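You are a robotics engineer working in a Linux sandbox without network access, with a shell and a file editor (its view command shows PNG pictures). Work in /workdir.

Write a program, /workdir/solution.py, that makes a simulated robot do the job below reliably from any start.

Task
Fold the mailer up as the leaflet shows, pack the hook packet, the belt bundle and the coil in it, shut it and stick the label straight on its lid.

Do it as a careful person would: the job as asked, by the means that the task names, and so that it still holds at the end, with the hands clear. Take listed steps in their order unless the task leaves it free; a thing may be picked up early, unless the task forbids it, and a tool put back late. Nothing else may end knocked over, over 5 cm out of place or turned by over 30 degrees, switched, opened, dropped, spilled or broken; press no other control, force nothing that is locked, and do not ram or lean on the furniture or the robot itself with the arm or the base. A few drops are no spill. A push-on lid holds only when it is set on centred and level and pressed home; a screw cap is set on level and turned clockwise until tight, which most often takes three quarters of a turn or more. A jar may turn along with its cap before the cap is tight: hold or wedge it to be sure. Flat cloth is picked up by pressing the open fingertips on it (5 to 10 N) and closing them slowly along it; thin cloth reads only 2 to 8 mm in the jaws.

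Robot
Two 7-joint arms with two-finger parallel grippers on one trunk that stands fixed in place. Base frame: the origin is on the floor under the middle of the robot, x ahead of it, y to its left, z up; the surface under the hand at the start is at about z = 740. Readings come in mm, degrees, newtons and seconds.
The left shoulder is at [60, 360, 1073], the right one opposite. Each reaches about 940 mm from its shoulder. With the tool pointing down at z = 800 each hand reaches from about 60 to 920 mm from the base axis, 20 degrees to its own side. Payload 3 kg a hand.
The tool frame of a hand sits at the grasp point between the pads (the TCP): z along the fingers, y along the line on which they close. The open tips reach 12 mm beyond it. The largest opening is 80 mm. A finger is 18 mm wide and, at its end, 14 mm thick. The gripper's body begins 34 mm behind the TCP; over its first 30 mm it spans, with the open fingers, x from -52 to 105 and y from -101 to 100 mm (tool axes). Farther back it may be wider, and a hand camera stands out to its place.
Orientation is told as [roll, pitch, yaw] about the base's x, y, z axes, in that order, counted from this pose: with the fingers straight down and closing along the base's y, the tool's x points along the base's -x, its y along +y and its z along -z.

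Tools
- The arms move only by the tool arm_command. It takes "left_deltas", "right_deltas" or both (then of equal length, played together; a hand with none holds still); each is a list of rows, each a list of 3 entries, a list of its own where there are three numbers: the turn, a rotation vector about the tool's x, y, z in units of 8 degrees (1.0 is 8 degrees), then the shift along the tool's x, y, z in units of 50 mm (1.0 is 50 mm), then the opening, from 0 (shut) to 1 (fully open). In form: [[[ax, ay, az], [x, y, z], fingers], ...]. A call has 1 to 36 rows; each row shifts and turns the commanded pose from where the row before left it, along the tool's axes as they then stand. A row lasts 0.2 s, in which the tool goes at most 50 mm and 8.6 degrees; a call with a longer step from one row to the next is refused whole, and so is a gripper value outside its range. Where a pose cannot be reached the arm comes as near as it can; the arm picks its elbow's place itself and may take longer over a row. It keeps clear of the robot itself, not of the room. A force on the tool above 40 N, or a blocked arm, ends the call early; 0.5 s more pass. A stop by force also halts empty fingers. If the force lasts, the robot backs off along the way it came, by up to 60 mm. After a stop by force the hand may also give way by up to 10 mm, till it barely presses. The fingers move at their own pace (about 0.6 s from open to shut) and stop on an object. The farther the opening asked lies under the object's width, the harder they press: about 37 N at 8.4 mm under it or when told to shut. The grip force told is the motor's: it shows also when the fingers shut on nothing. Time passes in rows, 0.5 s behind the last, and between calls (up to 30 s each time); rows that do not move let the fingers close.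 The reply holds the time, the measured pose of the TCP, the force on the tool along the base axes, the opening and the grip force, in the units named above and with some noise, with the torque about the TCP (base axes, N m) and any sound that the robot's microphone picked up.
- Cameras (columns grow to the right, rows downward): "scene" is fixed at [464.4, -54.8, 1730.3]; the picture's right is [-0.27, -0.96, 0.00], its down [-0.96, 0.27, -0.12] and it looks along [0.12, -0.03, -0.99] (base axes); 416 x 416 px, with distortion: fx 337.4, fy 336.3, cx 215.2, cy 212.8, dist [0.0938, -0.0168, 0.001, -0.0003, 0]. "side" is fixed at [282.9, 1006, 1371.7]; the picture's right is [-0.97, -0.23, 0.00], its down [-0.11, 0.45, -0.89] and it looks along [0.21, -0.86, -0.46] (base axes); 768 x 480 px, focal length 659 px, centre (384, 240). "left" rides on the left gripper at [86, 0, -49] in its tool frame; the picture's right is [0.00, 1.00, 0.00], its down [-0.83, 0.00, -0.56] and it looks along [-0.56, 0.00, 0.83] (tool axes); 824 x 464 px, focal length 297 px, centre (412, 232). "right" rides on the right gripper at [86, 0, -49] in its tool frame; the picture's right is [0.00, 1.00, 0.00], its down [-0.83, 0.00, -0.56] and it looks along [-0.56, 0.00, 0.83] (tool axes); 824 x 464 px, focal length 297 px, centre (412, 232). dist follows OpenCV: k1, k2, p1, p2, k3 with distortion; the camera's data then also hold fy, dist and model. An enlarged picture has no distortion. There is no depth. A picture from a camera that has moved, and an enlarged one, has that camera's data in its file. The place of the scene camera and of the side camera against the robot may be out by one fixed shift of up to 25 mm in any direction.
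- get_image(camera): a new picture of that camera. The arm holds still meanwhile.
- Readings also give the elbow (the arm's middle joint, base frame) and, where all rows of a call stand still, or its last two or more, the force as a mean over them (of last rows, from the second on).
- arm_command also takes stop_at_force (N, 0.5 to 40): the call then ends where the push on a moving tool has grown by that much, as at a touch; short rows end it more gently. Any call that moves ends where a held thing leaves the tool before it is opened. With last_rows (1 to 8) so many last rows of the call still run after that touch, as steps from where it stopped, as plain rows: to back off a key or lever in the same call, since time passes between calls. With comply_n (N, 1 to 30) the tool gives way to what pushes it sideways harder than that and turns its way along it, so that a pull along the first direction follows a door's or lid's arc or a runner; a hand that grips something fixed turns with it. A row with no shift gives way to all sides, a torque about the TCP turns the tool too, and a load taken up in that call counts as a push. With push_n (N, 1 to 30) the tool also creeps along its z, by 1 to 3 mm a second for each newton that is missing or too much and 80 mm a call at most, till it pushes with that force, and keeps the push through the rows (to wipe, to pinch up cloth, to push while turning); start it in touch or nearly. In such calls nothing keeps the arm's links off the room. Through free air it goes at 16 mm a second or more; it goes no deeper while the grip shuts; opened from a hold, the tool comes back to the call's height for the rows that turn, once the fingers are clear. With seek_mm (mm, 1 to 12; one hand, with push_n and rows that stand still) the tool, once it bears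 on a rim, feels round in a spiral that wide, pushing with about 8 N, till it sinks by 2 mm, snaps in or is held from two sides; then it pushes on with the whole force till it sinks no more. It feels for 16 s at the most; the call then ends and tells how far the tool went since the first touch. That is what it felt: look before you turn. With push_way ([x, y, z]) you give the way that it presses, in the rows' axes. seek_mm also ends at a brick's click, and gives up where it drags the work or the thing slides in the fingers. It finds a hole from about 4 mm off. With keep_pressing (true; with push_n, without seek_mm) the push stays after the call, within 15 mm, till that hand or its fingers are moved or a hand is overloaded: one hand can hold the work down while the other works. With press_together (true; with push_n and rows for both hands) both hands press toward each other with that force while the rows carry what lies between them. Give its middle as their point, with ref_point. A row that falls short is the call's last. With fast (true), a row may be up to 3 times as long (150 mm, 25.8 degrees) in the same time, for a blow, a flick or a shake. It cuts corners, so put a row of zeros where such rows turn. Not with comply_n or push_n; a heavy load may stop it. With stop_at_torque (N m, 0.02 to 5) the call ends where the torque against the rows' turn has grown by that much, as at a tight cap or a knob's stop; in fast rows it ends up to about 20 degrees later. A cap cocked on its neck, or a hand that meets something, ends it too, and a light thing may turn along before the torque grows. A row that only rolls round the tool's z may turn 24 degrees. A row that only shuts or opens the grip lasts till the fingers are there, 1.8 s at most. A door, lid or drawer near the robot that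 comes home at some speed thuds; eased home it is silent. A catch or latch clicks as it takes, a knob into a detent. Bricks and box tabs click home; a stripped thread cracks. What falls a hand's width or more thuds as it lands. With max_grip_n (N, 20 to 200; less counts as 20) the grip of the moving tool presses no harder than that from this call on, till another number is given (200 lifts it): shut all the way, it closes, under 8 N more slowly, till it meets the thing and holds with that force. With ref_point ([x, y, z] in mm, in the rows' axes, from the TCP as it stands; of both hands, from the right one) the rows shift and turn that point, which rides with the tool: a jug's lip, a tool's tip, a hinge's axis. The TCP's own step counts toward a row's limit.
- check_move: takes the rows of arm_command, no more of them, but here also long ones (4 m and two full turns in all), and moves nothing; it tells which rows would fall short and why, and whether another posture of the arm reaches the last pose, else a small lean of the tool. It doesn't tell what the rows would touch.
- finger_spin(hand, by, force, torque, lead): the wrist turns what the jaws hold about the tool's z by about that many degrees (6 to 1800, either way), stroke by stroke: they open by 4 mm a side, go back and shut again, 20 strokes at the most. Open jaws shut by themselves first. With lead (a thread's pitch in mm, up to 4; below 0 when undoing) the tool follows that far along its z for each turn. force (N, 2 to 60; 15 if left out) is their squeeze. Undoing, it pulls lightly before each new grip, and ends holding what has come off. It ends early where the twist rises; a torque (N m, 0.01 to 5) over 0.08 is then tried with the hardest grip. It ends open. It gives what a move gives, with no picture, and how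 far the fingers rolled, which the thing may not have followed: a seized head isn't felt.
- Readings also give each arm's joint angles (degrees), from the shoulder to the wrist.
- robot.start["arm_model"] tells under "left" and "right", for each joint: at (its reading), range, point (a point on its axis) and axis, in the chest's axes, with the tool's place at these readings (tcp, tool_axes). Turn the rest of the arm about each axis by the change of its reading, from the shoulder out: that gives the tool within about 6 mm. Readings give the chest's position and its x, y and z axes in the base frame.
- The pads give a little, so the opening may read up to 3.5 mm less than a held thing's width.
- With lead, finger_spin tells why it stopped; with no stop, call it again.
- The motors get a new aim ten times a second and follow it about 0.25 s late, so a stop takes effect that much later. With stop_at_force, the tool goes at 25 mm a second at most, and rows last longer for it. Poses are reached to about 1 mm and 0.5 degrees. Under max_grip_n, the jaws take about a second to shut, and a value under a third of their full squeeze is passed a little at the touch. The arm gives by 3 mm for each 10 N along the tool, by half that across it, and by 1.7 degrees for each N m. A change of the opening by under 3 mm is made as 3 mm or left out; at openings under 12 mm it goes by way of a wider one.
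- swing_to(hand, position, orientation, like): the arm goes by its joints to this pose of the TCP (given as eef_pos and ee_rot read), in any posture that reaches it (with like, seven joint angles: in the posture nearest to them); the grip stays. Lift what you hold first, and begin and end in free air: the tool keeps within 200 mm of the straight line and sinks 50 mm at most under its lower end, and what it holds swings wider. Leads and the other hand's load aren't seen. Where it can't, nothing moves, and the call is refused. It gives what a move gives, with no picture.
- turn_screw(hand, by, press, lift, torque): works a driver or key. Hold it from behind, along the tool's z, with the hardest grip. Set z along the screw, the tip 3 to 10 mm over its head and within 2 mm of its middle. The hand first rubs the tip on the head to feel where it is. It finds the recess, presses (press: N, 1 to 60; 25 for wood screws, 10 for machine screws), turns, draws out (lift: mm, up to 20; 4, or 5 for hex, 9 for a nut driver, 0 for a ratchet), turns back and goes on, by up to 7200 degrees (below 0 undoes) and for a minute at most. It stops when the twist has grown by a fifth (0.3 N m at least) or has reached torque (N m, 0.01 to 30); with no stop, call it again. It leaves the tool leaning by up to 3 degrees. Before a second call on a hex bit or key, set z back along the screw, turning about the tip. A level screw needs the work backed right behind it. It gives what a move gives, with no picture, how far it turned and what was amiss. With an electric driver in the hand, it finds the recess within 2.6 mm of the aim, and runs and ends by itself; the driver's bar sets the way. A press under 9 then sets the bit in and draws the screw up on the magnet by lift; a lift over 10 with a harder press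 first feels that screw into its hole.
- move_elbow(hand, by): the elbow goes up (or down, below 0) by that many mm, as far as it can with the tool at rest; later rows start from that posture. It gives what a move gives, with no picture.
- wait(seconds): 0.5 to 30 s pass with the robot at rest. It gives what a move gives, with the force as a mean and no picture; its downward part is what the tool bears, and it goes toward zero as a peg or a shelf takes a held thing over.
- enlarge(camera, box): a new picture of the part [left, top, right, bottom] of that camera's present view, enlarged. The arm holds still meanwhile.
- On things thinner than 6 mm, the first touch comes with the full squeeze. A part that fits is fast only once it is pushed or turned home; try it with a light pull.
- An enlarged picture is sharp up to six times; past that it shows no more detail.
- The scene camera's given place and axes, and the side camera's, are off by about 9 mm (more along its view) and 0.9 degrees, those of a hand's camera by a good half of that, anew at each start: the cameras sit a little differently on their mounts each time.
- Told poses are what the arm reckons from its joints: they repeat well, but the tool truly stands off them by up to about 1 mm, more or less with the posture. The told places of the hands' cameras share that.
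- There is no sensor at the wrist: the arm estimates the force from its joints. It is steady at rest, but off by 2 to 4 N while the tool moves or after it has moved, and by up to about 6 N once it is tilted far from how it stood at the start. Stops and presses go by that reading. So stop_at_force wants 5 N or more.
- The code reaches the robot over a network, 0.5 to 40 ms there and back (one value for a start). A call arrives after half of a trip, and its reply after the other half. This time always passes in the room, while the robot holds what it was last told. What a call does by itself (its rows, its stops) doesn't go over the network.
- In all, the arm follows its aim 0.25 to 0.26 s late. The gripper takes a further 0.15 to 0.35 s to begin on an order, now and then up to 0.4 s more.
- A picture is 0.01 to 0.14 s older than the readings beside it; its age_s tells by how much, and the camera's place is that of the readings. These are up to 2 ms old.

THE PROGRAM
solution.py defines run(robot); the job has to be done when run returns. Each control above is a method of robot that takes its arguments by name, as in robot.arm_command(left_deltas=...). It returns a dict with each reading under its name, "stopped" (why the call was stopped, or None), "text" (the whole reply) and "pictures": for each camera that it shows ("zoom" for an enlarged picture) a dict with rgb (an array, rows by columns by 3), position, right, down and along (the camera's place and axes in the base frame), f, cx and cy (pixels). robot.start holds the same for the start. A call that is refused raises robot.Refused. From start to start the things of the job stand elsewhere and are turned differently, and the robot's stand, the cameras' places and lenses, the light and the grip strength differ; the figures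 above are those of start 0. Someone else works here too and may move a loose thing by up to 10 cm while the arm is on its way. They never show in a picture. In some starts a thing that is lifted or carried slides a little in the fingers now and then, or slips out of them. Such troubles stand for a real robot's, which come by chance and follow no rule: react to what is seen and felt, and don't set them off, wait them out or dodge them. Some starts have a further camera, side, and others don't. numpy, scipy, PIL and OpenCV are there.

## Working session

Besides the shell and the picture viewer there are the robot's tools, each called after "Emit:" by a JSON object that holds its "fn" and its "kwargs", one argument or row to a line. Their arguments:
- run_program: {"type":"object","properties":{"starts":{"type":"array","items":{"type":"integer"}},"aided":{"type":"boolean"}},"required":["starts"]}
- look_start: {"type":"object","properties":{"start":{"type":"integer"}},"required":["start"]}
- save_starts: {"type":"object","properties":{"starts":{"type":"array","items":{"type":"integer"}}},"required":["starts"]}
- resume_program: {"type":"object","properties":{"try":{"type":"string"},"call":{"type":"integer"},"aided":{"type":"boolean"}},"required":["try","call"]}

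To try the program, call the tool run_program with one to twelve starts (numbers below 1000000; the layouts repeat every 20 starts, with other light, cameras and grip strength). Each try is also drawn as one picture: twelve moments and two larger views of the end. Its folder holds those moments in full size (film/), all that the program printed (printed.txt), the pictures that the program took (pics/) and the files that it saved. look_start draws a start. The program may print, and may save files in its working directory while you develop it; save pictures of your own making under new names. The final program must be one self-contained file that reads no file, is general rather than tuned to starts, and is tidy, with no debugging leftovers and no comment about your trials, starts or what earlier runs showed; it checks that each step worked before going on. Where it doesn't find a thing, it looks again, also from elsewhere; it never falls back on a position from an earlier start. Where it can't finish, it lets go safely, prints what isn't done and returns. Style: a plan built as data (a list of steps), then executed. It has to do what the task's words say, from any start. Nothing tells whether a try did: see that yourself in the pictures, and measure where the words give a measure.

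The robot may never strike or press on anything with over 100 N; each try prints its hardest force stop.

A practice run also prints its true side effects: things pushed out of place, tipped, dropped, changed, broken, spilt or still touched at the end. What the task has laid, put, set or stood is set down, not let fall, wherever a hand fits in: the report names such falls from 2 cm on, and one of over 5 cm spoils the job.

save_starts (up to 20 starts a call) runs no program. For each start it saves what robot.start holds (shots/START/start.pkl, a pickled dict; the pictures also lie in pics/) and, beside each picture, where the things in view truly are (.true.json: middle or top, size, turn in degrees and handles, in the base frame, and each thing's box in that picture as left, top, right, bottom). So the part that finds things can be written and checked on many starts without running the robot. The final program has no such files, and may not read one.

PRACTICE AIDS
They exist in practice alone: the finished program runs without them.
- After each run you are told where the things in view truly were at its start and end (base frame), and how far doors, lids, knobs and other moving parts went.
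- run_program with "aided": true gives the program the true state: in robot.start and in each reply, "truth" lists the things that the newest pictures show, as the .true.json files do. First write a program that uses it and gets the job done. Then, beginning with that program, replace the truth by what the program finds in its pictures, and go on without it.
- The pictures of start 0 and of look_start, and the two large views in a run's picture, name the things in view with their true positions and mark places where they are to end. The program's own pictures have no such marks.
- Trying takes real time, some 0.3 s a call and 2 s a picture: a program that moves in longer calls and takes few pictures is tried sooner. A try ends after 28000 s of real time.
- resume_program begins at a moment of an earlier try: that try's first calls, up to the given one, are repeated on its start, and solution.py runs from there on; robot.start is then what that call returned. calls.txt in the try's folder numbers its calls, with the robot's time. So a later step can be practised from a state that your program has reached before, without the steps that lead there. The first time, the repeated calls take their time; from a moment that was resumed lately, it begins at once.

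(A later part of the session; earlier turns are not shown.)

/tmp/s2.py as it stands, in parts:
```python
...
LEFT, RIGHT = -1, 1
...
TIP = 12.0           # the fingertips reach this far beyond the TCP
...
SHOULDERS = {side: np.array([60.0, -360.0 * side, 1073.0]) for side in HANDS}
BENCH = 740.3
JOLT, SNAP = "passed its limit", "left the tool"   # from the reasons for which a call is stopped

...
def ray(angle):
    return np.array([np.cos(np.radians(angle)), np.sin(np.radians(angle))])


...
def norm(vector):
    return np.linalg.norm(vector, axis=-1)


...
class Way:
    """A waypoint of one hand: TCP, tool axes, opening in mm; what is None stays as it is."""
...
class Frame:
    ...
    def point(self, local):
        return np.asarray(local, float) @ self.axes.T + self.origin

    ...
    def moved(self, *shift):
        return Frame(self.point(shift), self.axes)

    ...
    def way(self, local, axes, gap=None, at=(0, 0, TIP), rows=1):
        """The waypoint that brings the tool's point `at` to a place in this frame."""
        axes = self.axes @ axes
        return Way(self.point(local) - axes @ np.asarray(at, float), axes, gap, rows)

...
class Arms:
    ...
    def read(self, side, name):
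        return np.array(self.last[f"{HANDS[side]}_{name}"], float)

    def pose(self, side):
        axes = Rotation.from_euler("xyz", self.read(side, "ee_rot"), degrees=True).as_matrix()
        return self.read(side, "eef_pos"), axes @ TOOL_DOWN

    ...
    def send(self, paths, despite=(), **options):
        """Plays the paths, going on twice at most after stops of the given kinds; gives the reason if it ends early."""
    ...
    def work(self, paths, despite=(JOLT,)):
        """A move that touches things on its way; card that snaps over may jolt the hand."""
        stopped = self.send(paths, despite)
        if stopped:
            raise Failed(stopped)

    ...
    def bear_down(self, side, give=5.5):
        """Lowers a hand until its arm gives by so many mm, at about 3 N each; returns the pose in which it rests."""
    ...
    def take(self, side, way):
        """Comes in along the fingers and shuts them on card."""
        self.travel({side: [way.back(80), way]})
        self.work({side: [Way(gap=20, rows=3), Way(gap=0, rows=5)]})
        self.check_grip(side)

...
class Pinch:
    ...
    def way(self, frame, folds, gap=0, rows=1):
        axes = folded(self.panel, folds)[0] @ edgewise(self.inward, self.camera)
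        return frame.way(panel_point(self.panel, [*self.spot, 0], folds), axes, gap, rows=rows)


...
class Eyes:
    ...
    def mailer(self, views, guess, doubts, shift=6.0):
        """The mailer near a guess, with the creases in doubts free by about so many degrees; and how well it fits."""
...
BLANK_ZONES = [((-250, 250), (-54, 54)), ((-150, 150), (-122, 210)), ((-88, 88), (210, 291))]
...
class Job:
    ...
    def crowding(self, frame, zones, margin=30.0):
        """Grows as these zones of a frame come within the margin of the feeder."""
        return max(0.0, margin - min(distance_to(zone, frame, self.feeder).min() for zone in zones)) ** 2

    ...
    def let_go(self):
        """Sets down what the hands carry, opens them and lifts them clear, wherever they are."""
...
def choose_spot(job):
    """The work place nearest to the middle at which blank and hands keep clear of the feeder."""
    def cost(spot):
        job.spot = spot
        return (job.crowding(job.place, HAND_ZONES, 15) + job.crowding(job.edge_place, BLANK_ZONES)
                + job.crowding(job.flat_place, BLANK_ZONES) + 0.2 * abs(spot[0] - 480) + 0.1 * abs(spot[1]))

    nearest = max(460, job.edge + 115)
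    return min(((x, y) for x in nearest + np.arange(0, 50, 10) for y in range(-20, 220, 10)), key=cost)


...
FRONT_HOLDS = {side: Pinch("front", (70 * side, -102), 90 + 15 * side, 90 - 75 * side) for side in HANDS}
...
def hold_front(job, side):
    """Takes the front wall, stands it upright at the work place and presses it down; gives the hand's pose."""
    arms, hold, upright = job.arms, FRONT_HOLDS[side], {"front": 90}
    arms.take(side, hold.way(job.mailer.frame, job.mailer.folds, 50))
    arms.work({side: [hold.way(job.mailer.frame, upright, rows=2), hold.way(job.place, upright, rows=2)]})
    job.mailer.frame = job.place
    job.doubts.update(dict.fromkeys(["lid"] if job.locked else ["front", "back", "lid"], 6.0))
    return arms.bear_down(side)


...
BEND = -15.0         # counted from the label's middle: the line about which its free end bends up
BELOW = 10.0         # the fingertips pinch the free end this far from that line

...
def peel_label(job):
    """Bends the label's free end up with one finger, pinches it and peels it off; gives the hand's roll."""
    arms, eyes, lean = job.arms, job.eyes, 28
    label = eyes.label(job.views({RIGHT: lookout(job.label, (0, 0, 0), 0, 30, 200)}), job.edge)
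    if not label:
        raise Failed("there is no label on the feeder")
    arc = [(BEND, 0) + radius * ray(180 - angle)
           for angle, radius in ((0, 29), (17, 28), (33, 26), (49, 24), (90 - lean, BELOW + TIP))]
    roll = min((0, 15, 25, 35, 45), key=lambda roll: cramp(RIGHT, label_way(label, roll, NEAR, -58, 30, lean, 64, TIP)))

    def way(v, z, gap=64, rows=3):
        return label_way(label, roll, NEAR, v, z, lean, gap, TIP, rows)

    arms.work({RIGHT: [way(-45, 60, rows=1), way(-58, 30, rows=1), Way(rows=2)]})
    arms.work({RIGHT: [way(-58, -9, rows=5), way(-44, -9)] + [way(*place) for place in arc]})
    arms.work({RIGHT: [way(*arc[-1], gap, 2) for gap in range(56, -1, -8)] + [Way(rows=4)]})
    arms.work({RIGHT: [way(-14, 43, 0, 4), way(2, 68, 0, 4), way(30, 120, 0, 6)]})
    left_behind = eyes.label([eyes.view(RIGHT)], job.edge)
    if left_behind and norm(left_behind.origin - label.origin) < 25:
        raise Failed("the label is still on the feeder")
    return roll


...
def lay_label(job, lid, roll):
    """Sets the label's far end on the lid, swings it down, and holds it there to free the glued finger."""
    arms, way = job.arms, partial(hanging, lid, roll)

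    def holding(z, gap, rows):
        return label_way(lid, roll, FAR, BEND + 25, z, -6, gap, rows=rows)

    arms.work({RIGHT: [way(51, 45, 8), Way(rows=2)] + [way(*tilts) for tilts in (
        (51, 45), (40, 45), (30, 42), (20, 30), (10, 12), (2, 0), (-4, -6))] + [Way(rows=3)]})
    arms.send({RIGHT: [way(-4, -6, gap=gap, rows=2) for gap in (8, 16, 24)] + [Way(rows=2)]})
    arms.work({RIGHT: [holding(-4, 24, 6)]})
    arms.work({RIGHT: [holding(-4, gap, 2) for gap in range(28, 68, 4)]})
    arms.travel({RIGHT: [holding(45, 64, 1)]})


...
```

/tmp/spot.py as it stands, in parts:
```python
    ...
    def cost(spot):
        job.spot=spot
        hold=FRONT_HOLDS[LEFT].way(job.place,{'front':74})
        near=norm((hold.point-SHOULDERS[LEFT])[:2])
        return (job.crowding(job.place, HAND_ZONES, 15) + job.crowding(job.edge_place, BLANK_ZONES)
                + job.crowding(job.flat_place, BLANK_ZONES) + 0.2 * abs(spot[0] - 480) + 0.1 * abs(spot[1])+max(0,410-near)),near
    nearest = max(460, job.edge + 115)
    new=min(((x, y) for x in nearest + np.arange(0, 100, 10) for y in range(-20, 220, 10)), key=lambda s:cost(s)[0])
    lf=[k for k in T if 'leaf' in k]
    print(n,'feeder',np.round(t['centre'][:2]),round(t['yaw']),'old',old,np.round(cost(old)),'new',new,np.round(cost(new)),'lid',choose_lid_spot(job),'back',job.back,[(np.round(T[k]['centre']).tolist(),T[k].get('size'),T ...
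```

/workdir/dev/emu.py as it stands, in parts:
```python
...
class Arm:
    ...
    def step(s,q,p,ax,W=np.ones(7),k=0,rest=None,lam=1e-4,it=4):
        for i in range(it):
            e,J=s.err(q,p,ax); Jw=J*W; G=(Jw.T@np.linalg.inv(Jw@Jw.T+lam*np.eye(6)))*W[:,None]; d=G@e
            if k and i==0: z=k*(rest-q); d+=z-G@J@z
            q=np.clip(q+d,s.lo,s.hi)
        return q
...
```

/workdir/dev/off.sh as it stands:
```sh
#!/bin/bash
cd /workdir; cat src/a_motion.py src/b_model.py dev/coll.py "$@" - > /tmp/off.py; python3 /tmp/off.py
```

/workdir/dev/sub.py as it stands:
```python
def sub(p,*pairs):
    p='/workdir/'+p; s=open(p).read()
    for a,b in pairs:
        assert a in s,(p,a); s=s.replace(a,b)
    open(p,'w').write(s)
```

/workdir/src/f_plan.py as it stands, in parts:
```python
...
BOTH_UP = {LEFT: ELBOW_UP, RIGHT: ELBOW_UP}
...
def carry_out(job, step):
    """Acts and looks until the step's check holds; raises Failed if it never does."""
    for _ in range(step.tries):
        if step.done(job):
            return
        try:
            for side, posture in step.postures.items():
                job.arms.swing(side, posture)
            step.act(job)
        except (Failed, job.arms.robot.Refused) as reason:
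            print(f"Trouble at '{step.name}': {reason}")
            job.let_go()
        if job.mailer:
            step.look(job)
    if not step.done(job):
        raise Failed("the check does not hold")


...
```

```bash
cd /workdir && cat dev/sub.py && python3 - <<'E'
exec(open('/workdir/dev/sub.py').read())
sub('src/e_steps.py',
('''    """Takes the front wall, stands it upright at the work place and presses it down; gives the hand's pose."""
    arms, hold, upright = job.arms, FRONT_HOLDS[side], {"front": 90}
    arms.take(side, hold.way(job.mailer.frame, job.mailer.folds, 50))
    arms.work({side: [hold.way(job.mailer.frame, upright, rows=2), hold.way(job.place, upright, rows=2)]})
''','''    """Pinches the front wall upright, brings it to the work place and presses it down; gives the hand's pose."""
    arms, hold, upright = job.arms, FRONT_HOLDS[side], {"front": 90}
    leaning_out = 55 * ray(job.mailer.angle("front"))[0]
    arms.take(side, hold.way(job.mailer.frame.moved(0, -leaning_out, 0), upright, 50))
    arms.work({side: [hold.way(job.place, upright, rows=4)]})
'''),
('''BELOW = 10.0 ''','''BELOW = 12.0 '''),
('''    arc = [(BEND, 0) + radius * ray(180 - angle)
           for angle, radius in ((0, 29), (17, 28), (33, 26), (49, 24), (90 - lean, BELOW + TIP))]
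''','''    pinch = (BEND, 0) + (BELOW + TIP) * ray(90 + lean)
    ready = pinch + 16 * ray(180 + lean)
'''),
('''    arms.work({RIGHT: [way(-58, -9, rows=5), way(-44, -9)] + [way(*place) for place in arc]})
    arms.work({RIGHT: [way(*arc[-1], gap, 2) for gap in range(56, -1, -8)] + [Way(rows=4)]})
''','''    arms.work({RIGHT: [way(-58, -9, rows=5), way(-44, -9), way(-44, 0), way(-42, 8), way(*ready)]})
    arms.work({RIGHT: [way(*ready, gap, 2) for gap in (56, 48, 40, 32)] + [Way(rows=4)]})
    arms.work({RIGHT: [Way(gap=gap, rows=2) for gap in (24, 16, 8, 0)] + [Way(rows=4)]})
'''),
('''    arms.send({RIGHT: [way(-4, -6, gap=gap, rows=2) for gap in (8, 16, 24)] + [Way(rows=2)]})
''','''    lower = arms.bear_down(RIGHT, 3.5).point[2] - way(-4, -6).point[2]
    arms.send({RIGHT: [way(-4, -6, lower, gap, 2) for gap in (0, 8, 16, 24)] + [Way(rows=2)]})
'''))
sub('src/d_job.py',
('''    """The work place nearest to the middle at which blank and hands keep clear of the feeder."""''',
 '''    """A work place near the middle at which blank and hands keep clear of the feeder and the left arm has room."""'''),
('''                + job.crowding(job.flat_place, BLANK_ZONES) + 0.2 * abs(spot[0] - 480) + 0.1 * abs(spot[1]))

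    nearest = max(460, job.edge + 115)
    return min(((x, y) for x in nearest + np.arange(0, 50, 10) for y in range(-20, 220, 10)), key=cost)
''','''                + job.crowding(job.flat_place, BLANK_ZONES) + 0.2 * abs(spot[0] - 480) + 0.1 * abs(spot[1])
                + max(0, 500 - norm(spot - SHOULDERS[LEFT][:2])) + 3 * max(0, spot[0] + 210 - job.back))

    nearest = max(460, job.edge + 115)
    return min(((x, y) for x in nearest + np.arange(0, 80, 10) for y in range(-20, 220, 10)), key=cost)
'''))
sub('src/f_plan.py',
('''    for _ in range(step.tries):
        if step.done(job):
            return
        try:
            for side, posture in step.postures.items():
''','''    postures = step.postures
    for _ in range(step.tries):
        if step.done(job):
            return
        try:
            for side, posture in postures.items():
'''),
('''            job.let_go()
        if job.mailer:
''','''            job.let_go()
            if BLOCKED in str(reason):
                postures = BOTH_UP if postures is step.postures else step.postures
        if job.mailer:
'''))
sub('src/a_motion.py',
('''JOLT, SNAP = "passed its limit", "left the tool"   # from''','''JOLT, SNAP, BLOCKED = "passed its limit", "left the tool", "was blocked"   # from'''))
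E
cat src/a_motion.py src/b_model.py src/c_vision.py src/d_job.py src/e_steps.py /tmp/spot.py > /tmp/s2.py && python3 /tmp/s2.py | sed 's/np.int64//g; s/np.float64//g' | cut -c1-60 | awk '{print $1,$7,$8,$9}' | tr '\n' ';'
dev/dev.sh 'truth_folds=False' && python3 dev/fake.py 2 9 && python3 dev/reach.py 2 9 | grep err
```

```text
def sub(p,*pairs):
    p='/workdir/'+p; s=open(p).read()
    for a,b in pairs:
        assert a in s,(p,a); s=s.replace(a,b)
    open(p,'w').write(s)
0 old ((480), 30);1 old ((480), 0);2 old ((510), 180);3 old ((470), 30);4 old ((480), 0);5 old ((480), 40);6 old ((480), 80);7 old ((475), 0);8 old ((480), 0);9 old ((530), 190);10 old ((460), 0);11 old ((490), 190);12 old ((530), 170);13 old ((480), 10);14 old ((480), 70);15 old ((480), 60);16 old ((510), 130);17 old ((480), 80);18 old ((490), 50);19 old ((480), 0);ok to step 16
2 robot time 754 spot (np.int64(460), -10)
ok to step 16
9 robot time 751 spot (np.int64(460), -10)
```

Emit:
{"fn": "run_program", "kwargs": {
  "starts": [22,34,31,32,36,21,23,24],
  "aided": true
}}

```text
start 22: the program ran to its end; ended at 904 s after 365 calls; force stops 2, the hardest at 47 N; side effects: none; picture: runs/080_start22/film.png
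truly, at the start (base frame, mm): mailer middle [483.0, 18.0, 741.0], turned -113.0 degrees; hook packet middle [561.0, 451.0, 748.0], turned 102.0 degrees; mailer inside top [487.0, 16.0, 743.0], turned -113.0 degrees; belt bundle middle [370.0, 338.0, 748.0], turned -117.0 degrees; coil middle [482.0, 321.0, 748.0], turned 93.0 degrees; label middle [527.0, -330.0, 815.0], turned -123.0 degrees; mailer right outer wall middle [429.0, -109.0, 741.0], turned to -0.0 degrees (shut 90.0, open 0.0); mailer right back ear middle [514.0, -130.0, 741.0], turned to 0.0 degrees (shut 90.0, open 0.0); mailer right wall top middle [414.0, -144.0, 741.0], turned to 0.0 degrees (shut 90.0, open 0.0); mailer back wall middle [565.0, -17.0, 741.0], turned to -0.0 degrees (shut 90.0, open 0.0); mailer right front ear middle [354.0, -62.0, 741.0], turned to -0.0 degrees (shut 90.0, open 0.0); mailer right inner wall middle [399.0, -178.0, 741.0], turned to 0.0 degrees (shut 90.0, open 0.0); mailer right lid wing middle [598.0, -159.0, 741.0], turned to 0.0 degrees (shut 90.0, open 0.0); mailer front wall middle [402.0, 53.0, 741.0], turned to 0.0 degrees (shut 90.0, open 0.0); mailer lid middle [644.0, -51.0, 741.0], turned to -0.0 degrees (shut 90.0, open 0.0); mailer left back ear middle [612.0, 98.0, 741.0], turned to 0.0 degrees (shut 90.0, open 0.0)
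truly, at the end (base frame, mm): mailer middle [463.0, -10.0, 741.0], turned -93.0 degrees; hook packet middle [462.0, -12.0, 751.0], turned 178.0 degrees; mailer inside top [467.0, -10.0, 743.0], turned -93.0 degrees; belt bundle middle [460.0, -69.0, 751.0], turned -74.0 degrees; coil middle [464.0, 46.0, 751.0], turned 136.0 degrees; label middle [461.0, -31.0, 810.0], turned -93.0 degrees; mailer lid middle [463.0, -10.0, 808.0], turned to 91.5 degrees (shut 90.0, open 0.0); mailer right wall top middle [458.0, -110.0, 811.0], turned to 83.4 degrees (shut 90.0, open 0.0); mailer left wall top middle [467.0, 90.0, 811.0], turned to 85.2 degrees (shut 90.0, open 0.0); mailer right lid wing middle [461.0, -100.0, 783.0], turned to 93.9 degrees (shut 90.0, open 0.0); mailer back wall middle [516.0, -12.0, 776.0], turned to 91.0 degrees (shut 90.0, open 0.0); mailer front wall middle [409.0, -7.0, 776.0], turned to 89.3 degrees (shut 90.0, open 0.0); mailer tuck flap middle [412.0, -7.0, 775.0], turned to 88.1 degrees (shut 90.0, open 0.0); mailer right inner wall middle [459.0, -106.0, 777.0], turned to 95.9 degrees (shut 90.0, open 0.0); mailer right outer wall middle [458.0, -113.0, 776.0], turned to 89.6 degrees (shut 90.0, open 0.0); mailer right front ear middle [428.0, -108.0, 775.0], turned to 89.5 degrees (shut 90.0, open 0.0)
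truly, parts that move: mailer right outer wall turns from 90 (shut) to 0 (open) degrees: -0 at the start, -4.3 to 90.4 on the way, 89.6 at the end; mailer right back ear turns from 90 (shut) to 0 (open) degrees: 0 at the start, -66.6 to 145.9 on the way, 89.5 at the end; mailer right wall top turns from 90 (shut) to 0 (open) degrees: 0 at the start, -0.7 to 99.3 on the way, 83.4 at the end; mailer back wall turns from 90 (shut) to 0 (open) degrees: -0 at the start, -0.6 to 91.6 on the way, 91 at the end; mailer right front ear turns from 90 (shut) to 0 (open) degrees: -0 at the start, -0 to 161.7 on the way, 89.5 at the end; mailer right inner wall turns from 90 (shut) to 0 (open) degrees: 0 at the start, 0 to 109.7 on the way, 95.9 at the end; mailer right lid wing turns from 90 (shut) to 0 (open) degrees: 0 at the start, -0.7 to 160.5 on the way, 93.9 at the end; mailer front wall turns from 90 (shut) to 0 (open) degrees: 0 at the start, 0 to 124.5 on the way, 89.3 at the end
ok to step 16

start 34: the program ran to its end; ended at 936 s after 378 calls; force stops 0; side effects: none; picture: runs/080_start34/film.png
truly, at the start (base frame, mm): mailer middle [604.0, -7.0, 741.0], turned 156.0 degrees; hook packet middle [704.0, 199.0, 748.0], turned -134.0 degrees; mailer inside top [602.0, -11.0, 743.0], turned 156.0 degrees; belt bundle middle [597.0, 343.0, 748.0], turned 29.0 degrees; coil middle [433.0, 246.0, 748.0], turned 62.0 degrees; label middle [431.0, -437.0, 815.0], turned -127.0 degrees; mailer lid middle [532.0, -168.0, 741.0], turned to -0.0 degrees (shut 90.0, open 0.0); mailer left lid wing middle [640.0, -215.0, 741.0], turned to 0.0 degrees (shut 90.0, open 0.0); mailer tuck flap middle [499.0, -244.0, 741.0], turned to -0.0 degrees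 (shut 90.0, open 0.0); mailer right front ear middle [526.0, 122.0, 741.0], turned to -0.0 degrees (shut 90.0, open 0.0); mailer back wall middle [568.0, -88.0, 741.0], turned to -0.0 degrees (shut 90.0, open 0.0); mailer left back ear middle [681.0, -137.0, 741.0], turned to 0.0 degrees (shut 90.0, open 0.0); mailer right lid wing middle [425.0, -120.0, 741.0], turned to 0.0 degrees (shut 90.0, open 0.0); mailer front wall middle [639.0, 73.0, 741.0], turned to 0.0 degrees (shut 90.0, open 0.0); mailer right back ear middle [455.0, -37.0, 741.0], turned to 0.0 degrees (shut 90.0, open 0.0); mailer right outer wall middle [477.0, 49.0, 741.0], turned to -0.0 degrees (shut 90.0, open 0.0)
truly, at the end (base frame, mm): mailer middle [460.0, -12.0, 741.0], turned -92.0 degrees; hook packet middle [460.0, -15.0, 751.0], turned -2.0 degrees; mailer inside top [464.0, -12.0, 743.0], turned -92.0 degrees; belt bundle middle [459.0, -67.0, 751.0], turned 74.0 degrees; coil middle [462.0, 44.0, 751.0], turned 105.0 degrees; label middle [458.0, -32.0, 810.0], turned -92.0 degrees; mailer lid middle [460.0, -12.0, 808.0], turned to 91.5 degrees (shut 90.0, open 0.0); mailer right wall top middle [456.0, -112.0, 811.0], turned to 85.4 degrees (shut 90.0, open 0.0); mailer left wall top middle [463.0, 88.0, 811.0], turned to 85.1 degrees (shut 90.0, open 0.0); mailer right lid wing middle [458.0, -103.0, 783.0], turned to 92.5 degrees (shut 90.0, open 0.0); mailer back wall middle [513.0, -14.0, 776.0], turned to 91.0 degrees (shut 90.0, open 0.0); mailer front wall middle [405.0, -10.0, 776.0], turned to 89.3 degrees (shut 90.0, open 0.0); mailer tuck flap middle [408.0, -10.0, 775.0], turned to 88.1 degrees (shut 90.0, open 0.0); mailer right inner wall middle [456.0, -108.0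, 777.0], turned to 94.0 degrees (shut 90.0, open 0.0); mailer right outer wall middle [456.0, -115.0, 776.0], turned to 89.6 degrees (shut 90.0, open 0.0); mailer right front ear middle [426.0, -111.0, 775.0], turned to 89.5 degrees (shut 90.0, open 0.0)
truly, parts that move: mailer lid turns from 90 (shut) to 0 (open) degrees: -0 at the start, -42.6 to 91.5 on the way, 91.5 at the end; mailer left lid wing turns from 90 (shut) to 0 (open) degrees: 0 at the start, -1.9 to 158.7 on the way, 93.3 at the end; mailer tuck flap turns from 90 (shut) to 0 (open) degrees: -0 at the start, -0.7 to 118.1 on the way, 88.1 at the end; mailer right front ear turns from 90 (shut) to 0 (open) degrees: -0 at the start, -0 to 160.9 on the way, 89.5 at the end; mailer back wall turns from 90 (shut) to 0 (open) degrees: -0 at the start, -0.3 to 92.6 on the way, 91 at the end; mailer left back ear turns from 90 (shut) to 0 (open) degrees: 0 at the start, -64.8 to 150.4 on the way, 89.5 at the end; mailer right lid wing turns from 90 (shut) to 0 (open) degrees: 0 at the start, -0.7 to 157.8 on the way, 92.5 at the end; mailer front wall turns from 90 (shut) to 0 (open) degrees: 0 at the start, 0 to 125.2 on the way, 89.3 at the end
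ok to step 16

start 31: the program ran to its end; ended at 968 s after 391 calls; force stops 0; side effects: none; picture: runs/080_start31/film.png
truly, at the start (base frame, mm): mailer middle [454.0, 48.0, 741.0], turned -94.0 degrees; hook packet middle [637.0, 293.0, 748.0], turned -105.0 degrees; mailer inside top [458.0, 48.0, 743.0], turned -94.0 degrees; belt bundle middle [368.0, 273.0, 748.0], turned -110.0 degrees; coil middle [513.0, 370.0, 748.0], turned -172.0 degrees; label middle [586.0, -205.0, 815.0], turned -79.0 degrees; label feeder middle [623.0, -198.0, 777.0], turned -79.0 degrees; mailer right back ear middle [533.0, -81.0, 741.0], turned to 0.0 degrees (shut 90.0, open 0.0); mailer right wall top middle [442.0, -127.0, 741.0], turned to 0.0 degrees (shut 90.0, open 0.0); mailer right outer wall middle [445.0, -89.0, 741.0], turned to -0.0 degrees (shut 90.0, open 0.0); mailer right inner wall middle [440.0, -164.0, 741.0], turned to 0.0 degrees (shut 90.0, open 0.0); mailer right lid wing middle [621.0, -81.0, 741.0], turned to 0.0 degrees (shut 90.0, open 0.0); mailer right front ear middle [359.0, -69.0, 741.0], turned to -0.0 degrees (shut 90.0, open 0.0); mailer back wall middle [543.0, 42.0, 741.0], turned to -0.0 degrees (shut 90.0, open 0.0); mailer left inner wall middle [469.0, 261.0, 741.0], turned to 0.0 degrees (shut 90.0, open 0.0); mailer lid middle [629.0, 36.0, 741.0], turned to -0.0 degrees (shut 90.0, open 0.0)
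truly, at the end (base frame, mm): mailer middle [459.0, 48.0, 741.0], turned -92.0 degrees; hook packet middle [460.0, 45.0, 751.0], turned -4.0 degrees; mailer inside top [463.0, 48.0, 743.0], turned -92.0 degrees; belt bundle middle [459.0, -10.0, 751.0], turned -65.0 degrees; coil middle [461.0, 98.0, 751.0], turned -125.0 degrees; label middle [461.0, 27.0, 810.0], turned -92.0 degrees; mailer lid middle [459.0, 48.0, 808.0], turned to 91.5 degrees (shut 90.0, open 0.0); mailer right wall top middle [455.0, -52.0, 811.0], turned to 83.6 degrees (shut 90.0, open 0.0); mailer left wall top middle [464.0, 148.0, 811.0], turned to 88.5 degrees (shut 90.0, open 0.0); mailer right lid wing middle [457.0, -42.0, 783.0], turned to 94.7 degrees (shut 90.0, open 0.0); mailer back wall middle [512.0, 46.0, 776.0], turned to 91.0 degrees (shut 90.0, open 0.0); mailer front wall middle [405.0, 50.0, 776.0], turned to 89.3 degrees (shut 90.0, open 0.0); mailer tuck flap middle [408.0, 50.0, 775.0], turned to 88.1 degrees (shut 90.0, open 0.0); mailer right inner wall middle [455.0, -48.0, 777.0], turned to 95.8 degrees (shut 90.0, open 0.0); mailer right outer wall middle [455.0, -56.0, 776.0], turned to 89.6 degrees (shut 90.0, open 0.0); mailer right back ear middle [484.0, -53.0, 774.0], turned to 89.5 degrees (shut 90.0, open 0.0)
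truly, parts that move: mailer right back ear turns from 90 (shut) to 0 (open) degrees: 0 at the start, -67.8 to 144.5 on the way, 89.5 at the end; mailer right wall top turns from 90 (shut) to 0 (open) degrees: 0 at the start, -0.6 to 99.2 on the way, 83.6 at the end; mailer right outer wall turns from 90 (shut) to 0 (open) degrees: -0 at the start, -6.7 to 90.4 on the way, 89.6 at the end; mailer right inner wall turns from 90 (shut) to 0 (open) degrees: 0 at the start, 0 to 105 on the way, 95.8 at the end; mailer right lid wing turns from 90 (shut) to 0 (open) degrees: 0 at the start, -1.4 to 161 on the way, 94.7 at the end; mailer right front ear turns from 90 (shut) to 0 (open) degrees: -0 at the start, -0 to 162.5 on the way, 89.5 at the end; mailer back wall turns from 90 (shut) to 0 (open) degrees: -0 at the start, -0.4 to 91.6 on the way, 91 at the end; mailer left inner wall turns from 90 (shut) to 0 (open) degrees: 0 at the start, 0 to 99.8 on the way, 90.9 at the end
Trouble at 'stick the label on': the label is still on the feeder
ok to step 16

start 32: the program ran to its end; ended at 893 s after 362 calls; force stops 1, the hardest at 40 N; side effects: none; picture: runs/080_start32/film.png
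truly, at the start (base frame, mm): mailer middle [588.0, 99.0, 741.0], turned -68.0 degrees; hook packet middle [556.0, 401.0, 748.0], turned -132.0 degrees; mailer inside top [591.0, 101.0, 743.0], turned -68.0 degrees; belt bundle middle [452.0, 482.0, 748.0], turned -175.0 degrees; coil middle [659.0, 426.0, 748.0], turned 76.0 degrees; label middle [487.0, -352.0, 815.0], turned -81.0 degrees; mailer right front ear middle [552.0, -48.0, 741.0], turned to -0.0 degrees (shut 90.0, open 0.0); mailer front wall middle [506.0, 67.0, 741.0], turned to 0.0 degrees (shut 90.0, open 0.0); mailer left inner wall middle [509.0, 298.0, 741.0], turned to 0.0 degrees (shut 90.0, open 0.0); mailer left wall top middle [523.0, 263.0, 741.0], turned to 0.0 degrees (shut 90.0, open 0.0); mailer right outer wall middle [639.0, -29.0, 741.0], turned to -0.0 degrees (shut 90.0, open 0.0); mailer left front ear middle [461.0, 183.0, 741.0], turned to -0.0 degrees (shut 90.0, open 0.0); mailer right wall top middle [653.0, -64.0, 741.0], turned to 0.0 degrees (shut 90.0, open 0.0); mailer left outer wall middle [537.0, 228.0, 741.0], turned to -0.0 degrees (shut 90.0, open 0.0); mailer right inner wall middle [666.0, -99.0, 741.0], turned to 0.0 degrees (shut 90.0, open 0.0); mailer right back ear middle [714.0, 16.0, 741.0], turned to 0.0 degrees (shut 90.0, open 0.0)
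truly, at the end (base frame, mm): mailer middle [462.0, -12.0, 741.0], turned -93.0 degrees; hook packet middle [465.0, -15.0, 751.0], turned -2.0 degrees; mailer inside top [466.0, -12.0, 743.0], turned -93.0 degrees; belt bundle middle [460.0, -69.0, 751.0], turned -129.0 degrees; coil middle [467.0, 44.0, 751.0], turned 121.0 degrees; label middle [462.0, -31.0, 810.0], turned -92.0 degrees; mailer lid middle [463.0, -12.0, 808.0], turned to 91.5 degrees (shut 90.0, open 0.0); mailer right wall top middle [458.0, -112.0, 811.0], turned to 82.8 degrees (shut 90.0, open 0.0); mailer left wall top middle [467.0, 88.0, 811.0], turned to 85.5 degrees (shut 90.0, open 0.0); mailer back wall middle [516.0, -14.0, 776.0], turned to 91.0 degrees (shut 90.0, open 0.0); mailer right lid wing middle [460.0, -102.0, 783.0], turned to 94.1 degrees (shut 90.0, open 0.0); mailer front wall middle [408.0, -9.0, 776.0], turned to 89.3 degrees (shut 90.0, open 0.0); mailer tuck flap middle [411.0, -10.0, 775.0], turned to 88.1 degrees (shut 90.0, open 0.0); mailer right inner wall middle [458.0, -108.0, 777.0], turned to 96.6 degrees (shut 90.0, open 0.0); mailer right outer wall middle [458.0, -115.0, 776.0], turned to 89.6 degrees (shut 90.0, open 0.0); mailer right front ear middle [428.0, -111.0, 775.0], turned to 89.5 degrees (shut 90.0, open 0.0)
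truly, parts that move: mailer right front ear turns from 90 (shut) to 0 (open) degrees: -0 at the start, -0.9 to 162.9 on the way, 89.5 at the end; mailer front wall turns from 90 (shut) to 0 (open) degrees: 0 at the start, 0 to 135 on the way, 89.3 at the end; mailer left inner wall turns from 90 (shut) to 0 (open) degrees: 0 at the start, 0 to 110.4 on the way, 93.9 at the end; mailer left wall top turns from 90 (shut) to 0 (open) degrees: 0 at the start, 0 to 99.2 on the way, 85.5 at the end; mailer right outer wall turns from 90 (shut) to 0 (open) degrees: -0 at the start, -3 to 90.4 on the way, 89.6 at the end; mailer left front ear turns from 90 (shut) to 0 (open) degrees: -0 at the start, -0.9 to 162 on the way, 89.5 at the end; mailer right wall top turns from 90 (shut) to 0 (open) degrees: 0 at the start, -0.6 to 99.3 on the way, 82.8 at the end; mailer left outer wall turns from 90 (shut) to 0 (open) degrees: -0 at the start, -0.2 to 90.4 on the way, 89.6 at the end
Trouble at 'move the loose things aside': stopped in row 6 (left hand): the held thing left the tool; the commanded pose is now the measured one
ok to step 16

start 36: the program ran to its end; ended at 898 s after 361 calls; force stops 1, the hardest at 44 N; side effects: none; picture: runs/080_start36/film.png
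truly, at the start (base frame, mm): mailer middle [545.0, -76.0, 741.0], turned -48.0 degrees; hook packet middle [800.0, 319.0, 748.0], turned -174.0 degrees; mailer inside top [548.0, -74.0, 743.0], turned -48.0 degrees; belt bundle middle [548.0, 352.0, 748.0], turned 126.0 degrees; coil middle [490.0, 163.0, 748.0], turned -12.0 degrees; label middle [498.0, -383.0, 815.0], turned -110.0 degrees; mailer left lid wing middle [597.0, 128.0, 741.0], turned to 0.0 degrees (shut 90.0, open 0.0); mailer right front ear middle [562.0, -227.0, 741.0], turned to -0.0 degrees (shut 90.0, open 0.0); label feeder middle [534.0, -396.0, 777.0], turned -110.0 degrees; mailer front wall middle [479.0, -135.0, 741.0], turned to 0.0 degrees (shut 90.0, open 0.0); mailer right outer wall middle [637.0, -179.0, 741.0], turned to -0.0 degrees (shut 90.0, open 0.0); mailer right wall top middle [662.0, -207.0, 741.0], turned to 0.0 degrees (shut 90.0, open 0.0); mailer left back ear middle [527.0, 74.0, 741.0], turned to 0.0 degrees (shut 90.0, open 0.0); mailer right inner wall middle [687.0, -235.0, 741.0], turned to 0.0 degrees (shut 90.0, open 0.0); mailer tuck flap middle [737.0, 96.0, 741.0], turned to -0.0 degrees (shut 90.0, open 0.0); mailer right back ear middle [692.0, -110.0, 741.0], turned to 0.0 degrees (shut 90.0, open 0.0)
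truly, at the end (base frame, mm): mailer middle [471.0, -11.0, 741.0], turned -92.0 degrees; hook packet middle [471.0, -11.0, 751.0], turned 178.0 degrees; mailer inside top [475.0, -12.0, 743.0], turned -92.0 degrees; belt bundle middle [468.0, -66.0, 751.0], turned 168.0 degrees; coil middle [474.0, 46.0, 751.0], turned 32.0 degrees; label middle [469.0, -33.0, 810.0], turned -92.0 degrees; mailer lid middle [471.0, -11.0, 808.0], turned to 91.5 degrees (shut 90.0, open 0.0); mailer right wall top middle [467.0, -111.0, 811.0], turned to 82.5 degrees (shut 90.0, open 0.0); mailer left wall top middle [475.0, 89.0, 811.0], turned to 85.1 degrees (shut 90.0, open 0.0); mailer right lid wing middle [469.0, -101.0, 783.0], turned to 94.3 degrees (shut 90.0, open 0.0); mailer back wall middle [524.0, -14.0, 776.0], turned to 91.0 degrees (shut 90.0, open 0.0); mailer front wall middle [417.0, -9.0, 776.0], turned to 89.3 degrees (shut 90.0, open 0.0); mailer tuck flap middle [420.0, -9.0, 775.0], turned to 88.1 degrees (shut 90.0, open 0.0); mailer right inner wall middle [467.0, -108.0, 777.0], turned to 96.9 degrees (shut 90.0, open 0.0); mailer right outer wall middle [467.0, -115.0, 776.0], turned to 89.6 degrees (shut 90.0, open 0.0); mailer right front ear middle [436.0, -110.0, 775.0], turned to 89.5 degrees (shut 90.0, open 0.0)
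truly, parts that move: mailer left lid wing turns from 90 (shut) to 0 (open) degrees: 0 at the start, -1.5 to 158 on the way, 92.7 at the end; mailer right front ear turns from 90 (shut) to 0 (open) degrees: -0 at the start, -0.5 to 162.9 on the way, 89.5 at the end; mailer front wall turns from 90 (shut) to 0 (open) degrees: 0 at the start, 0 to 125.8 on the way, 89.3 at the end; mailer right outer wall turns from 90 (shut) to 0 (open) degrees: -0 at the start, -4.4 to 90.4 on the way, 89.6 at the end; mailer right wall top turns from 90 (shut) to 0 (open) degrees: 0 at the start, -0.6 to 99.3 on the way, 82.5 at the end; mailer left back ear turns from 90 (shut) to 0 (open) degrees: 0 at the start, -63.5 to 149.2 on the way, 89.5 at the end; mailer right inner wall turns from 90 (shut) to 0 (open) degrees: 0 at the start, 0 to 108.5 on the way, 96.9 at the end; mailer tuck flap turns from 90 (shut) to 0 (open) degrees: -0 at the start, -1.1 to 117 on the way, 88.1 at the end
ok to step 16

start 21: the program ran to its end; ended at 907 s after 361 calls; force stops 0; side effects: none; picture: runs/080_start21/film.png
truly, at the start (base frame, mm): mailer middle [466.0, -123.0, 741.0], turned -63.0 degrees; hook packet middle [448.0, 198.0, 748.0], turned -96.0 degrees; mailer inside top [469.0, -121.0, 743.0], turned -63.0 degrees; belt bundle middle [645.0, 270.0, 748.0], turned -29.0 degrees; coil middle [549.0, 214.0, 748.0], turned 22.0 degrees; label middle [628.0, -425.0, 815.0], turned -108.0 degrees; mailer left lid wing middle [568.0, 62.0, 741.0], turned to 0.0 degrees (shut 90.0, open 0.0); mailer left back ear middle [486.0, 27.0, 741.0], turned to 0.0 degrees (shut 90.0, open 0.0); mailer right outer wall middle [529.0, -245.0, 741.0], turned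 to -0.0 degrees (shut 90.0, open 0.0); mailer right back ear middle [600.0, -193.0, 741.0], turned to 0.0 degrees (shut 90.0, open 0.0); mailer right wall top middle [546.0, -279.0, 741.0], turned to 0.0 degrees (shut 90.0, open 0.0); mailer right inner wall middle [564.0, -312.0, 741.0], turned to 0.0 degrees (shut 90.0, open 0.0); mailer left inner wall middle [368.0, 67.0, 741.0], turned to 0.0 degrees (shut 90.0, open 0.0); mailer left wall top middle [385.0, 34.0, 741.0], turned to 0.0 degrees (shut 90.0, open 0.0); mailer right front ear middle [445.0, -273.0, 741.0], turned to -0.0 degrees (shut 90.0, open 0.0); mailer back wall middle [545.0, -82.0, 741.0], turned to -0.0 degrees (shut 90.0, open 0.0)
truly, at the end (base frame, mm): mailer middle [459.0, -12.0, 741.0], turned -92.0 degrees; hook packet middle [459.0, -14.0, 751.0], turned -2.0 degrees; mailer inside top [463.0, -12.0, 743.0], turned -92.0 degrees; belt bundle middle [457.0, -70.0, 751.0], turned 13.0 degrees; coil middle [461.0, 44.0, 751.0], turned 64.0 degrees; label middle [457.0, -30.0, 810.0], turned -92.0 degrees; mailer lid middle [459.0, -12.0, 808.0], turned to 91.5 degrees (shut 90.0, open 0.0); mailer right wall top middle [455.0, -112.0, 811.0], turned to 84.2 degrees (shut 90.0, open 0.0); mailer left wall top middle [463.0, 88.0, 811.0], turned to 85.7 degrees (shut 90.0, open 0.0); mailer right lid wing middle [457.0, -102.0, 783.0], turned to 93.7 degrees (shut 90.0, open 0.0); mailer back wall middle [512.0, -14.0, 776.0], turned to 91.0 degrees (shut 90.0, open 0.0); mailer front wall middle [404.0, -10.0, 776.0], turned to 89.3 degrees (shut 90.0, open 0.0); mailer tuck flap middle [407.0, -10.0, 775.0], turned to 88.1 degrees (shut 90.0, open 0.0); mailer right inner wall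 middle [455.0, -108.0, 777.0], turned to 95.2 degrees (shut 90.0, open 0.0); mailer right outer wall middle [455.0, -115.0, 776.0], turned to 89.6 degrees (shut 90.0, open 0.0); mailer right front ear middle [425.0, -111.0, 775.0], turned to 89.5 degrees (shut 90.0, open 0.0)
truly, parts that move: mailer left lid wing turns from 90 (shut) to 0 (open) degrees: 0 at the start, -1.7 to 159.2 on the way, 93.5 at the end; mailer left back ear turns from 90 (shut) to 0 (open) degrees: 0 at the start, -66.1 to 152 on the way, 89.5 at the end; mailer right outer wall turns from 90 (shut) to 0 (open) degrees: -0 at the start, -4.4 to 90.4 on the way, 89.6 at the end; mailer right back ear turns from 90 (shut) to 0 (open) degrees: 0 at the start, -66.1 to 150.5 on the way, 89.5 at the end; mailer right wall top turns from 90 (shut) to 0 (open) degrees: 0 at the start, -0.7 to 99.3 on the way, 84.2 at the end; mailer right inner wall turns from 90 (shut) to 0 (open) degrees: 0 at the start, 0 to 105.7 on the way, 95.2 at the end; mailer left inner wall turns from 90 (shut) to 0 (open) degrees: 0 at the start, 0 to 107.4 on the way, 93.7 at the end; mailer left wall top turns from 90 (shut) to 0 (open) degrees: 0 at the start, 0 to 99.1 on the way, 85.7 at the end
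ok to step 16

start 23: the program ran to its end; ended at 881 s after 353 calls; force stops 0; side effects: none; picture: runs/080_start23/film.png
truly, at the start (base frame, mm): mailer middle [570.0, -25.0, 741.0], turned 71.0 degrees; hook packet middle [390.0, 428.0, 748.0], turned 131.0 degrees; mailer inside top [566.0, -24.0, 743.0], turned 71.0 degrees; belt bundle middle [669.0, 289.0, 748.0], turned 164.0 degrees; coil middle [565.0, 273.0, 748.0], turned 50.0 degrees; label middle [572.0, -390.0, 815.0], turned -60.0 degrees; mailer left front ear middle [611.0, -171.0, 741.0], turned to -0.0 degrees (shut 90.0, open 0.0); mailer left outer wall middle [525.0, -155.0, 741.0], turned to -0.0 degrees (shut 90.0, open 0.0); mailer front wall middle [653.0, -54.0, 741.0], turned to 0.0 degrees (shut 90.0, open 0.0); mailer left wall top middle [512.0, -191.0, 741.0], turned to 0.0 degrees (shut 90.0, open 0.0); mailer left inner wall middle [500.0, -226.0, 741.0], turned to 0.0 degrees (shut 90.0, open 0.0); mailer right inner wall middle [640.0, 176.0, 741.0], turned to 0.0 degrees (shut 90.0, open 0.0); label feeder middle [605.0, -371.0, 777.0], turned -60.0 degrees; mailer right wall top middle [628.0, 141.0, 741.0], turned to 0.0 degrees (shut 90.0, open 0.0); mailer left back ear middle [447.0, -113.0, 741.0], turned to 0.0 degrees (shut 90.0, open 0.0); mailer right back ear middle [529.0, 121.0, 741.0], turned to 0.0 degrees (shut 90.0, open 0.0)
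truly, at the end (base frame, mm): mailer middle [546.0, -56.0, 741.0], turned -120.0 degrees; hook packet middle [541.0, -59.0, 751.0], turned 151.0 degrees; mailer inside top [549.0, -58.0, 743.0], turned -120.0 degrees; belt bundle middle [515.0, -105.0, 751.0], turned -177.0 degrees; coil middle [571.0, -8.0, 751.0], turned 68.0 degrees; label middle [572.0, -390.0, 815.0], turned -60.0 degrees; mailer right lid wing middle [498.0, -133.0, 820.0], turned to 93.9 degrees (shut 90.0, open 0.0); mailer right wall top middle [496.0, -143.0, 811.0], turned to 83.0 degrees (shut 90.0, open 0.0); mailer left lid wing middle [587.0, 24.0, 820.0], turned to 93.9 degrees (shut 90.0, open 0.0); mailer left wall top middle [595.0, 31.0, 811.0], turned to 84.7 degrees (shut 90.0, open 0.0); mailer tuck flap middle [495.0, -27.0, 855.0], turned to 66.4 degrees (shut 90.0, open 0.0); mailer lid middle [555.0, -61.0, 841.0], turned to 53.8 degrees (shut 90.0, open 0.0); mailer right back ear middle [522.0, -158.0, 774.0], turned to 89.5 degrees (shut 90.0, open 0.0); label feeder middle [605.0, -371.0, 777.0], turned -60.0 degrees; mailer right outer wall middle [495.0, -146.0, 776.0], turned to 89.6 degrees (shut 90.0, open 0.0); mailer right inner wall middle [498.0, -140.0, 777.0], turned to 96.3 degrees (shut 90.0, open 0.0)
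truly, parts that move: mailer left front ear turns from 90 (shut) to 0 (open) degrees: -0 at the start, -0 to 161.6 on the way, 89.5 at the end; mailer left outer wall turns from 90 (shut) to 0 (open) degrees: -0 at the start, -0.5 to 90.4 on the way, 89.6 at the end; mailer front wall turns from 90 (shut) to 0 (open) degrees: 0 at the start, 0 to 124.9 on the way, 90.6 at the end; mailer left wall top turns from 90 (shut) to 0 (open) degrees: 0 at the start, 0 to 99.1 on the way, 84.7 at the end; mailer left inner wall turns from 90 (shut) to 0 (open) degrees: 0 at the start, 0 to 110.8 on the way, 94.7 at the end; mailer right inner wall turns from 90 (shut) to 0 (open) degrees: 0 at the start, 0 to 108.6 on the way, 96.3 at the end; mailer right wall top turns from 90 (shut) to 0 (open) degrees: 0 at the start, -0.7 to 99.2 on the way, 83 at the end; mailer left back ear turns from 90 (shut) to 0 (open) degrees: 0 at the start, -64 to 149.9 on the way, 89.5 at the end
Trouble at 'shut the lid': there is no card in the fingers
Trouble at 'shut the lid': there is no card in the fingers
GAVE UP at shut the lid : the check does not hold

start 24: the program ran to its end; ended at 281 s after 127 calls; force stops 0; side effects: none; picture: runs/080_start24/film.png
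truly, at the start (base frame, mm): mailer middle [508.0, -65.0, 741.0], turned -109.0 degrees; hook packet middle [455.0, 245.0, 748.0], turned -6.0 degrees; mailer inside top [512.0, -67.0, 743.0], turned -109.0 degrees; belt bundle middle [404.0, 168.0, 748.0], turned -133.0 degrees; coil middle [605.0, 316.0, 748.0], turned 142.0 degrees; label middle [683.0, -401.0, 815.0], turned -91.0 degrees; mailer right back ear middle [551.0, -211.0, 741.0], turned to 0.0 degrees (shut 90.0, open 0.0); mailer right outer wall middle [464.0, -196.0, 741.0], turned to -0.0 degrees (shut 90.0, open 0.0); mailer right wall top middle [452.0, -232.0, 741.0], turned to 0.0 degrees (shut 90.0, open 0.0); mailer right inner wall middle [440.0, -268.0, 741.0], turned to 0.0 degrees (shut 90.0, open 0.0); mailer right lid wing middle [637.0, -233.0, 741.0], turned to 0.0 degrees (shut 90.0, open 0.0); mailer left inner wall middle [576.0, 137.0, 741.0], turned to 0.0 degrees (shut 90.0, open 0.0); mailer right front ear middle [386.0, -155.0, 741.0], turned to -0.0 degrees (shut 90.0, open 0.0); mailer back wall middle [592.0, -94.0, 741.0], turned to -0.0 degrees (shut 90.0, open 0.0); mailer left wall top middle [564.0, 101.0, 741.0], turned to 0.0 degrees (shut 90.0, open 0.0); mailer lid middle [674.0, -121.0, 741.0], turned to -0.0 degrees (shut 90.0, open 0.0)
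truly, at the end (base frame, mm): mailer middle [436.0, 2.0, 742.0], turned -93.0 degrees; hook packet middle [439.0, 330.0, 748.0], turned 0.0 degrees; mailer inside top [440.0, 2.0, 743.0], turned -93.0 degrees; belt bundle middle [378.0, 421.0, 748.0], turned -133.0 degrees; coil middle [605.0, 316.0, 748.0], turned 142.0 degrees; label middle [683.0, -401.0, 815.0], turned -91.0 degrees; mailer left inner wall middle [449.0, 215.0, 742.0], turned to 0.1 degrees (shut 90.0, open 0.0); mailer right inner wall middle [423.0, -211.0, 742.0], turned to 0.0 degrees (shut 90.0, open 0.0); mailer left wall top middle [446.0, 178.0, 742.0], turned to 0.0 degrees (shut 90.0, open 0.0); mailer right wall top middle [425.0, -174.0, 742.0], turned to 0.1 degrees (shut 90.0, open 0.0); mailer left outer wall middle [444.0, 140.0, 742.0], turned to 0.0 degrees (shut 90.0, open 0.0); mailer right outer wall middle [427.0, -136.0, 742.0], turned to 0.0 degrees (shut 90.0, open 0.0); mailer right back ear middle [515.0, -127.0, 742.0], turned to 0.6 degrees (shut 90.0, open 0.0); mailer left back ear middle [530.0, 120.0, 742.0], turned to 0.1 degrees (shut 90.0, open 0.0); mailer left front ear middle [356.0, 131.0, 742.0], turned to 0.4 degrees (shut 90.0, open 0.0); mailer right lid wing middle [604.0, -126.0, 742.0], turned to 0.3 degrees (shut 90.0, open 0.0)
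truly, parts that move: mailer right back ear turns from 90 (shut) to 0 (open) degrees: 0 at the start, 0 to 0.6 on the way, 0.6 at the end; mailer right outer wall turns from 90 (shut) to 0 (open) degrees: -0 at the start, -0 to 0.1 on the way, 0 at the end; mailer right wall top turns from 90 (shut) to 0 (open) degrees: 0 at the start, 0 to 0.2 on the way, 0.1 at the end; mailer right inner wall turns from 90 (shut) to 0 (open) degrees: 0 at the start, 0 to 0.2 on the way, 0 at the end; mailer right lid wing turns from 90 (shut) to 0 (open) degrees: 0 at the start, 0 to 0.3 on the way, 0.3 at the end; mailer left inner wall turns from 90 (shut) to 0 (open) degrees: 0 at the start, 0 to 0.2 on the way, 0.1 at the end; mailer right front ear turns from 90 (shut) to 0 (open) degrees: -0 at the start, -0 to -0 on the way, -0 at the end; mailer back wall turns from 90 (shut) to 0 (open) degrees: -0 at the start, -0.2 to -0 on the way, 0 at the end
Trouble at 'fold the front wall up': there is no card in the fingers
Trouble at 'fold the front wall up': there is no card in the fingers
Trouble at 'fold the front wall up': there is no card in the fingers
GAVE UP at fold the front wall up : the check does not hold
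```

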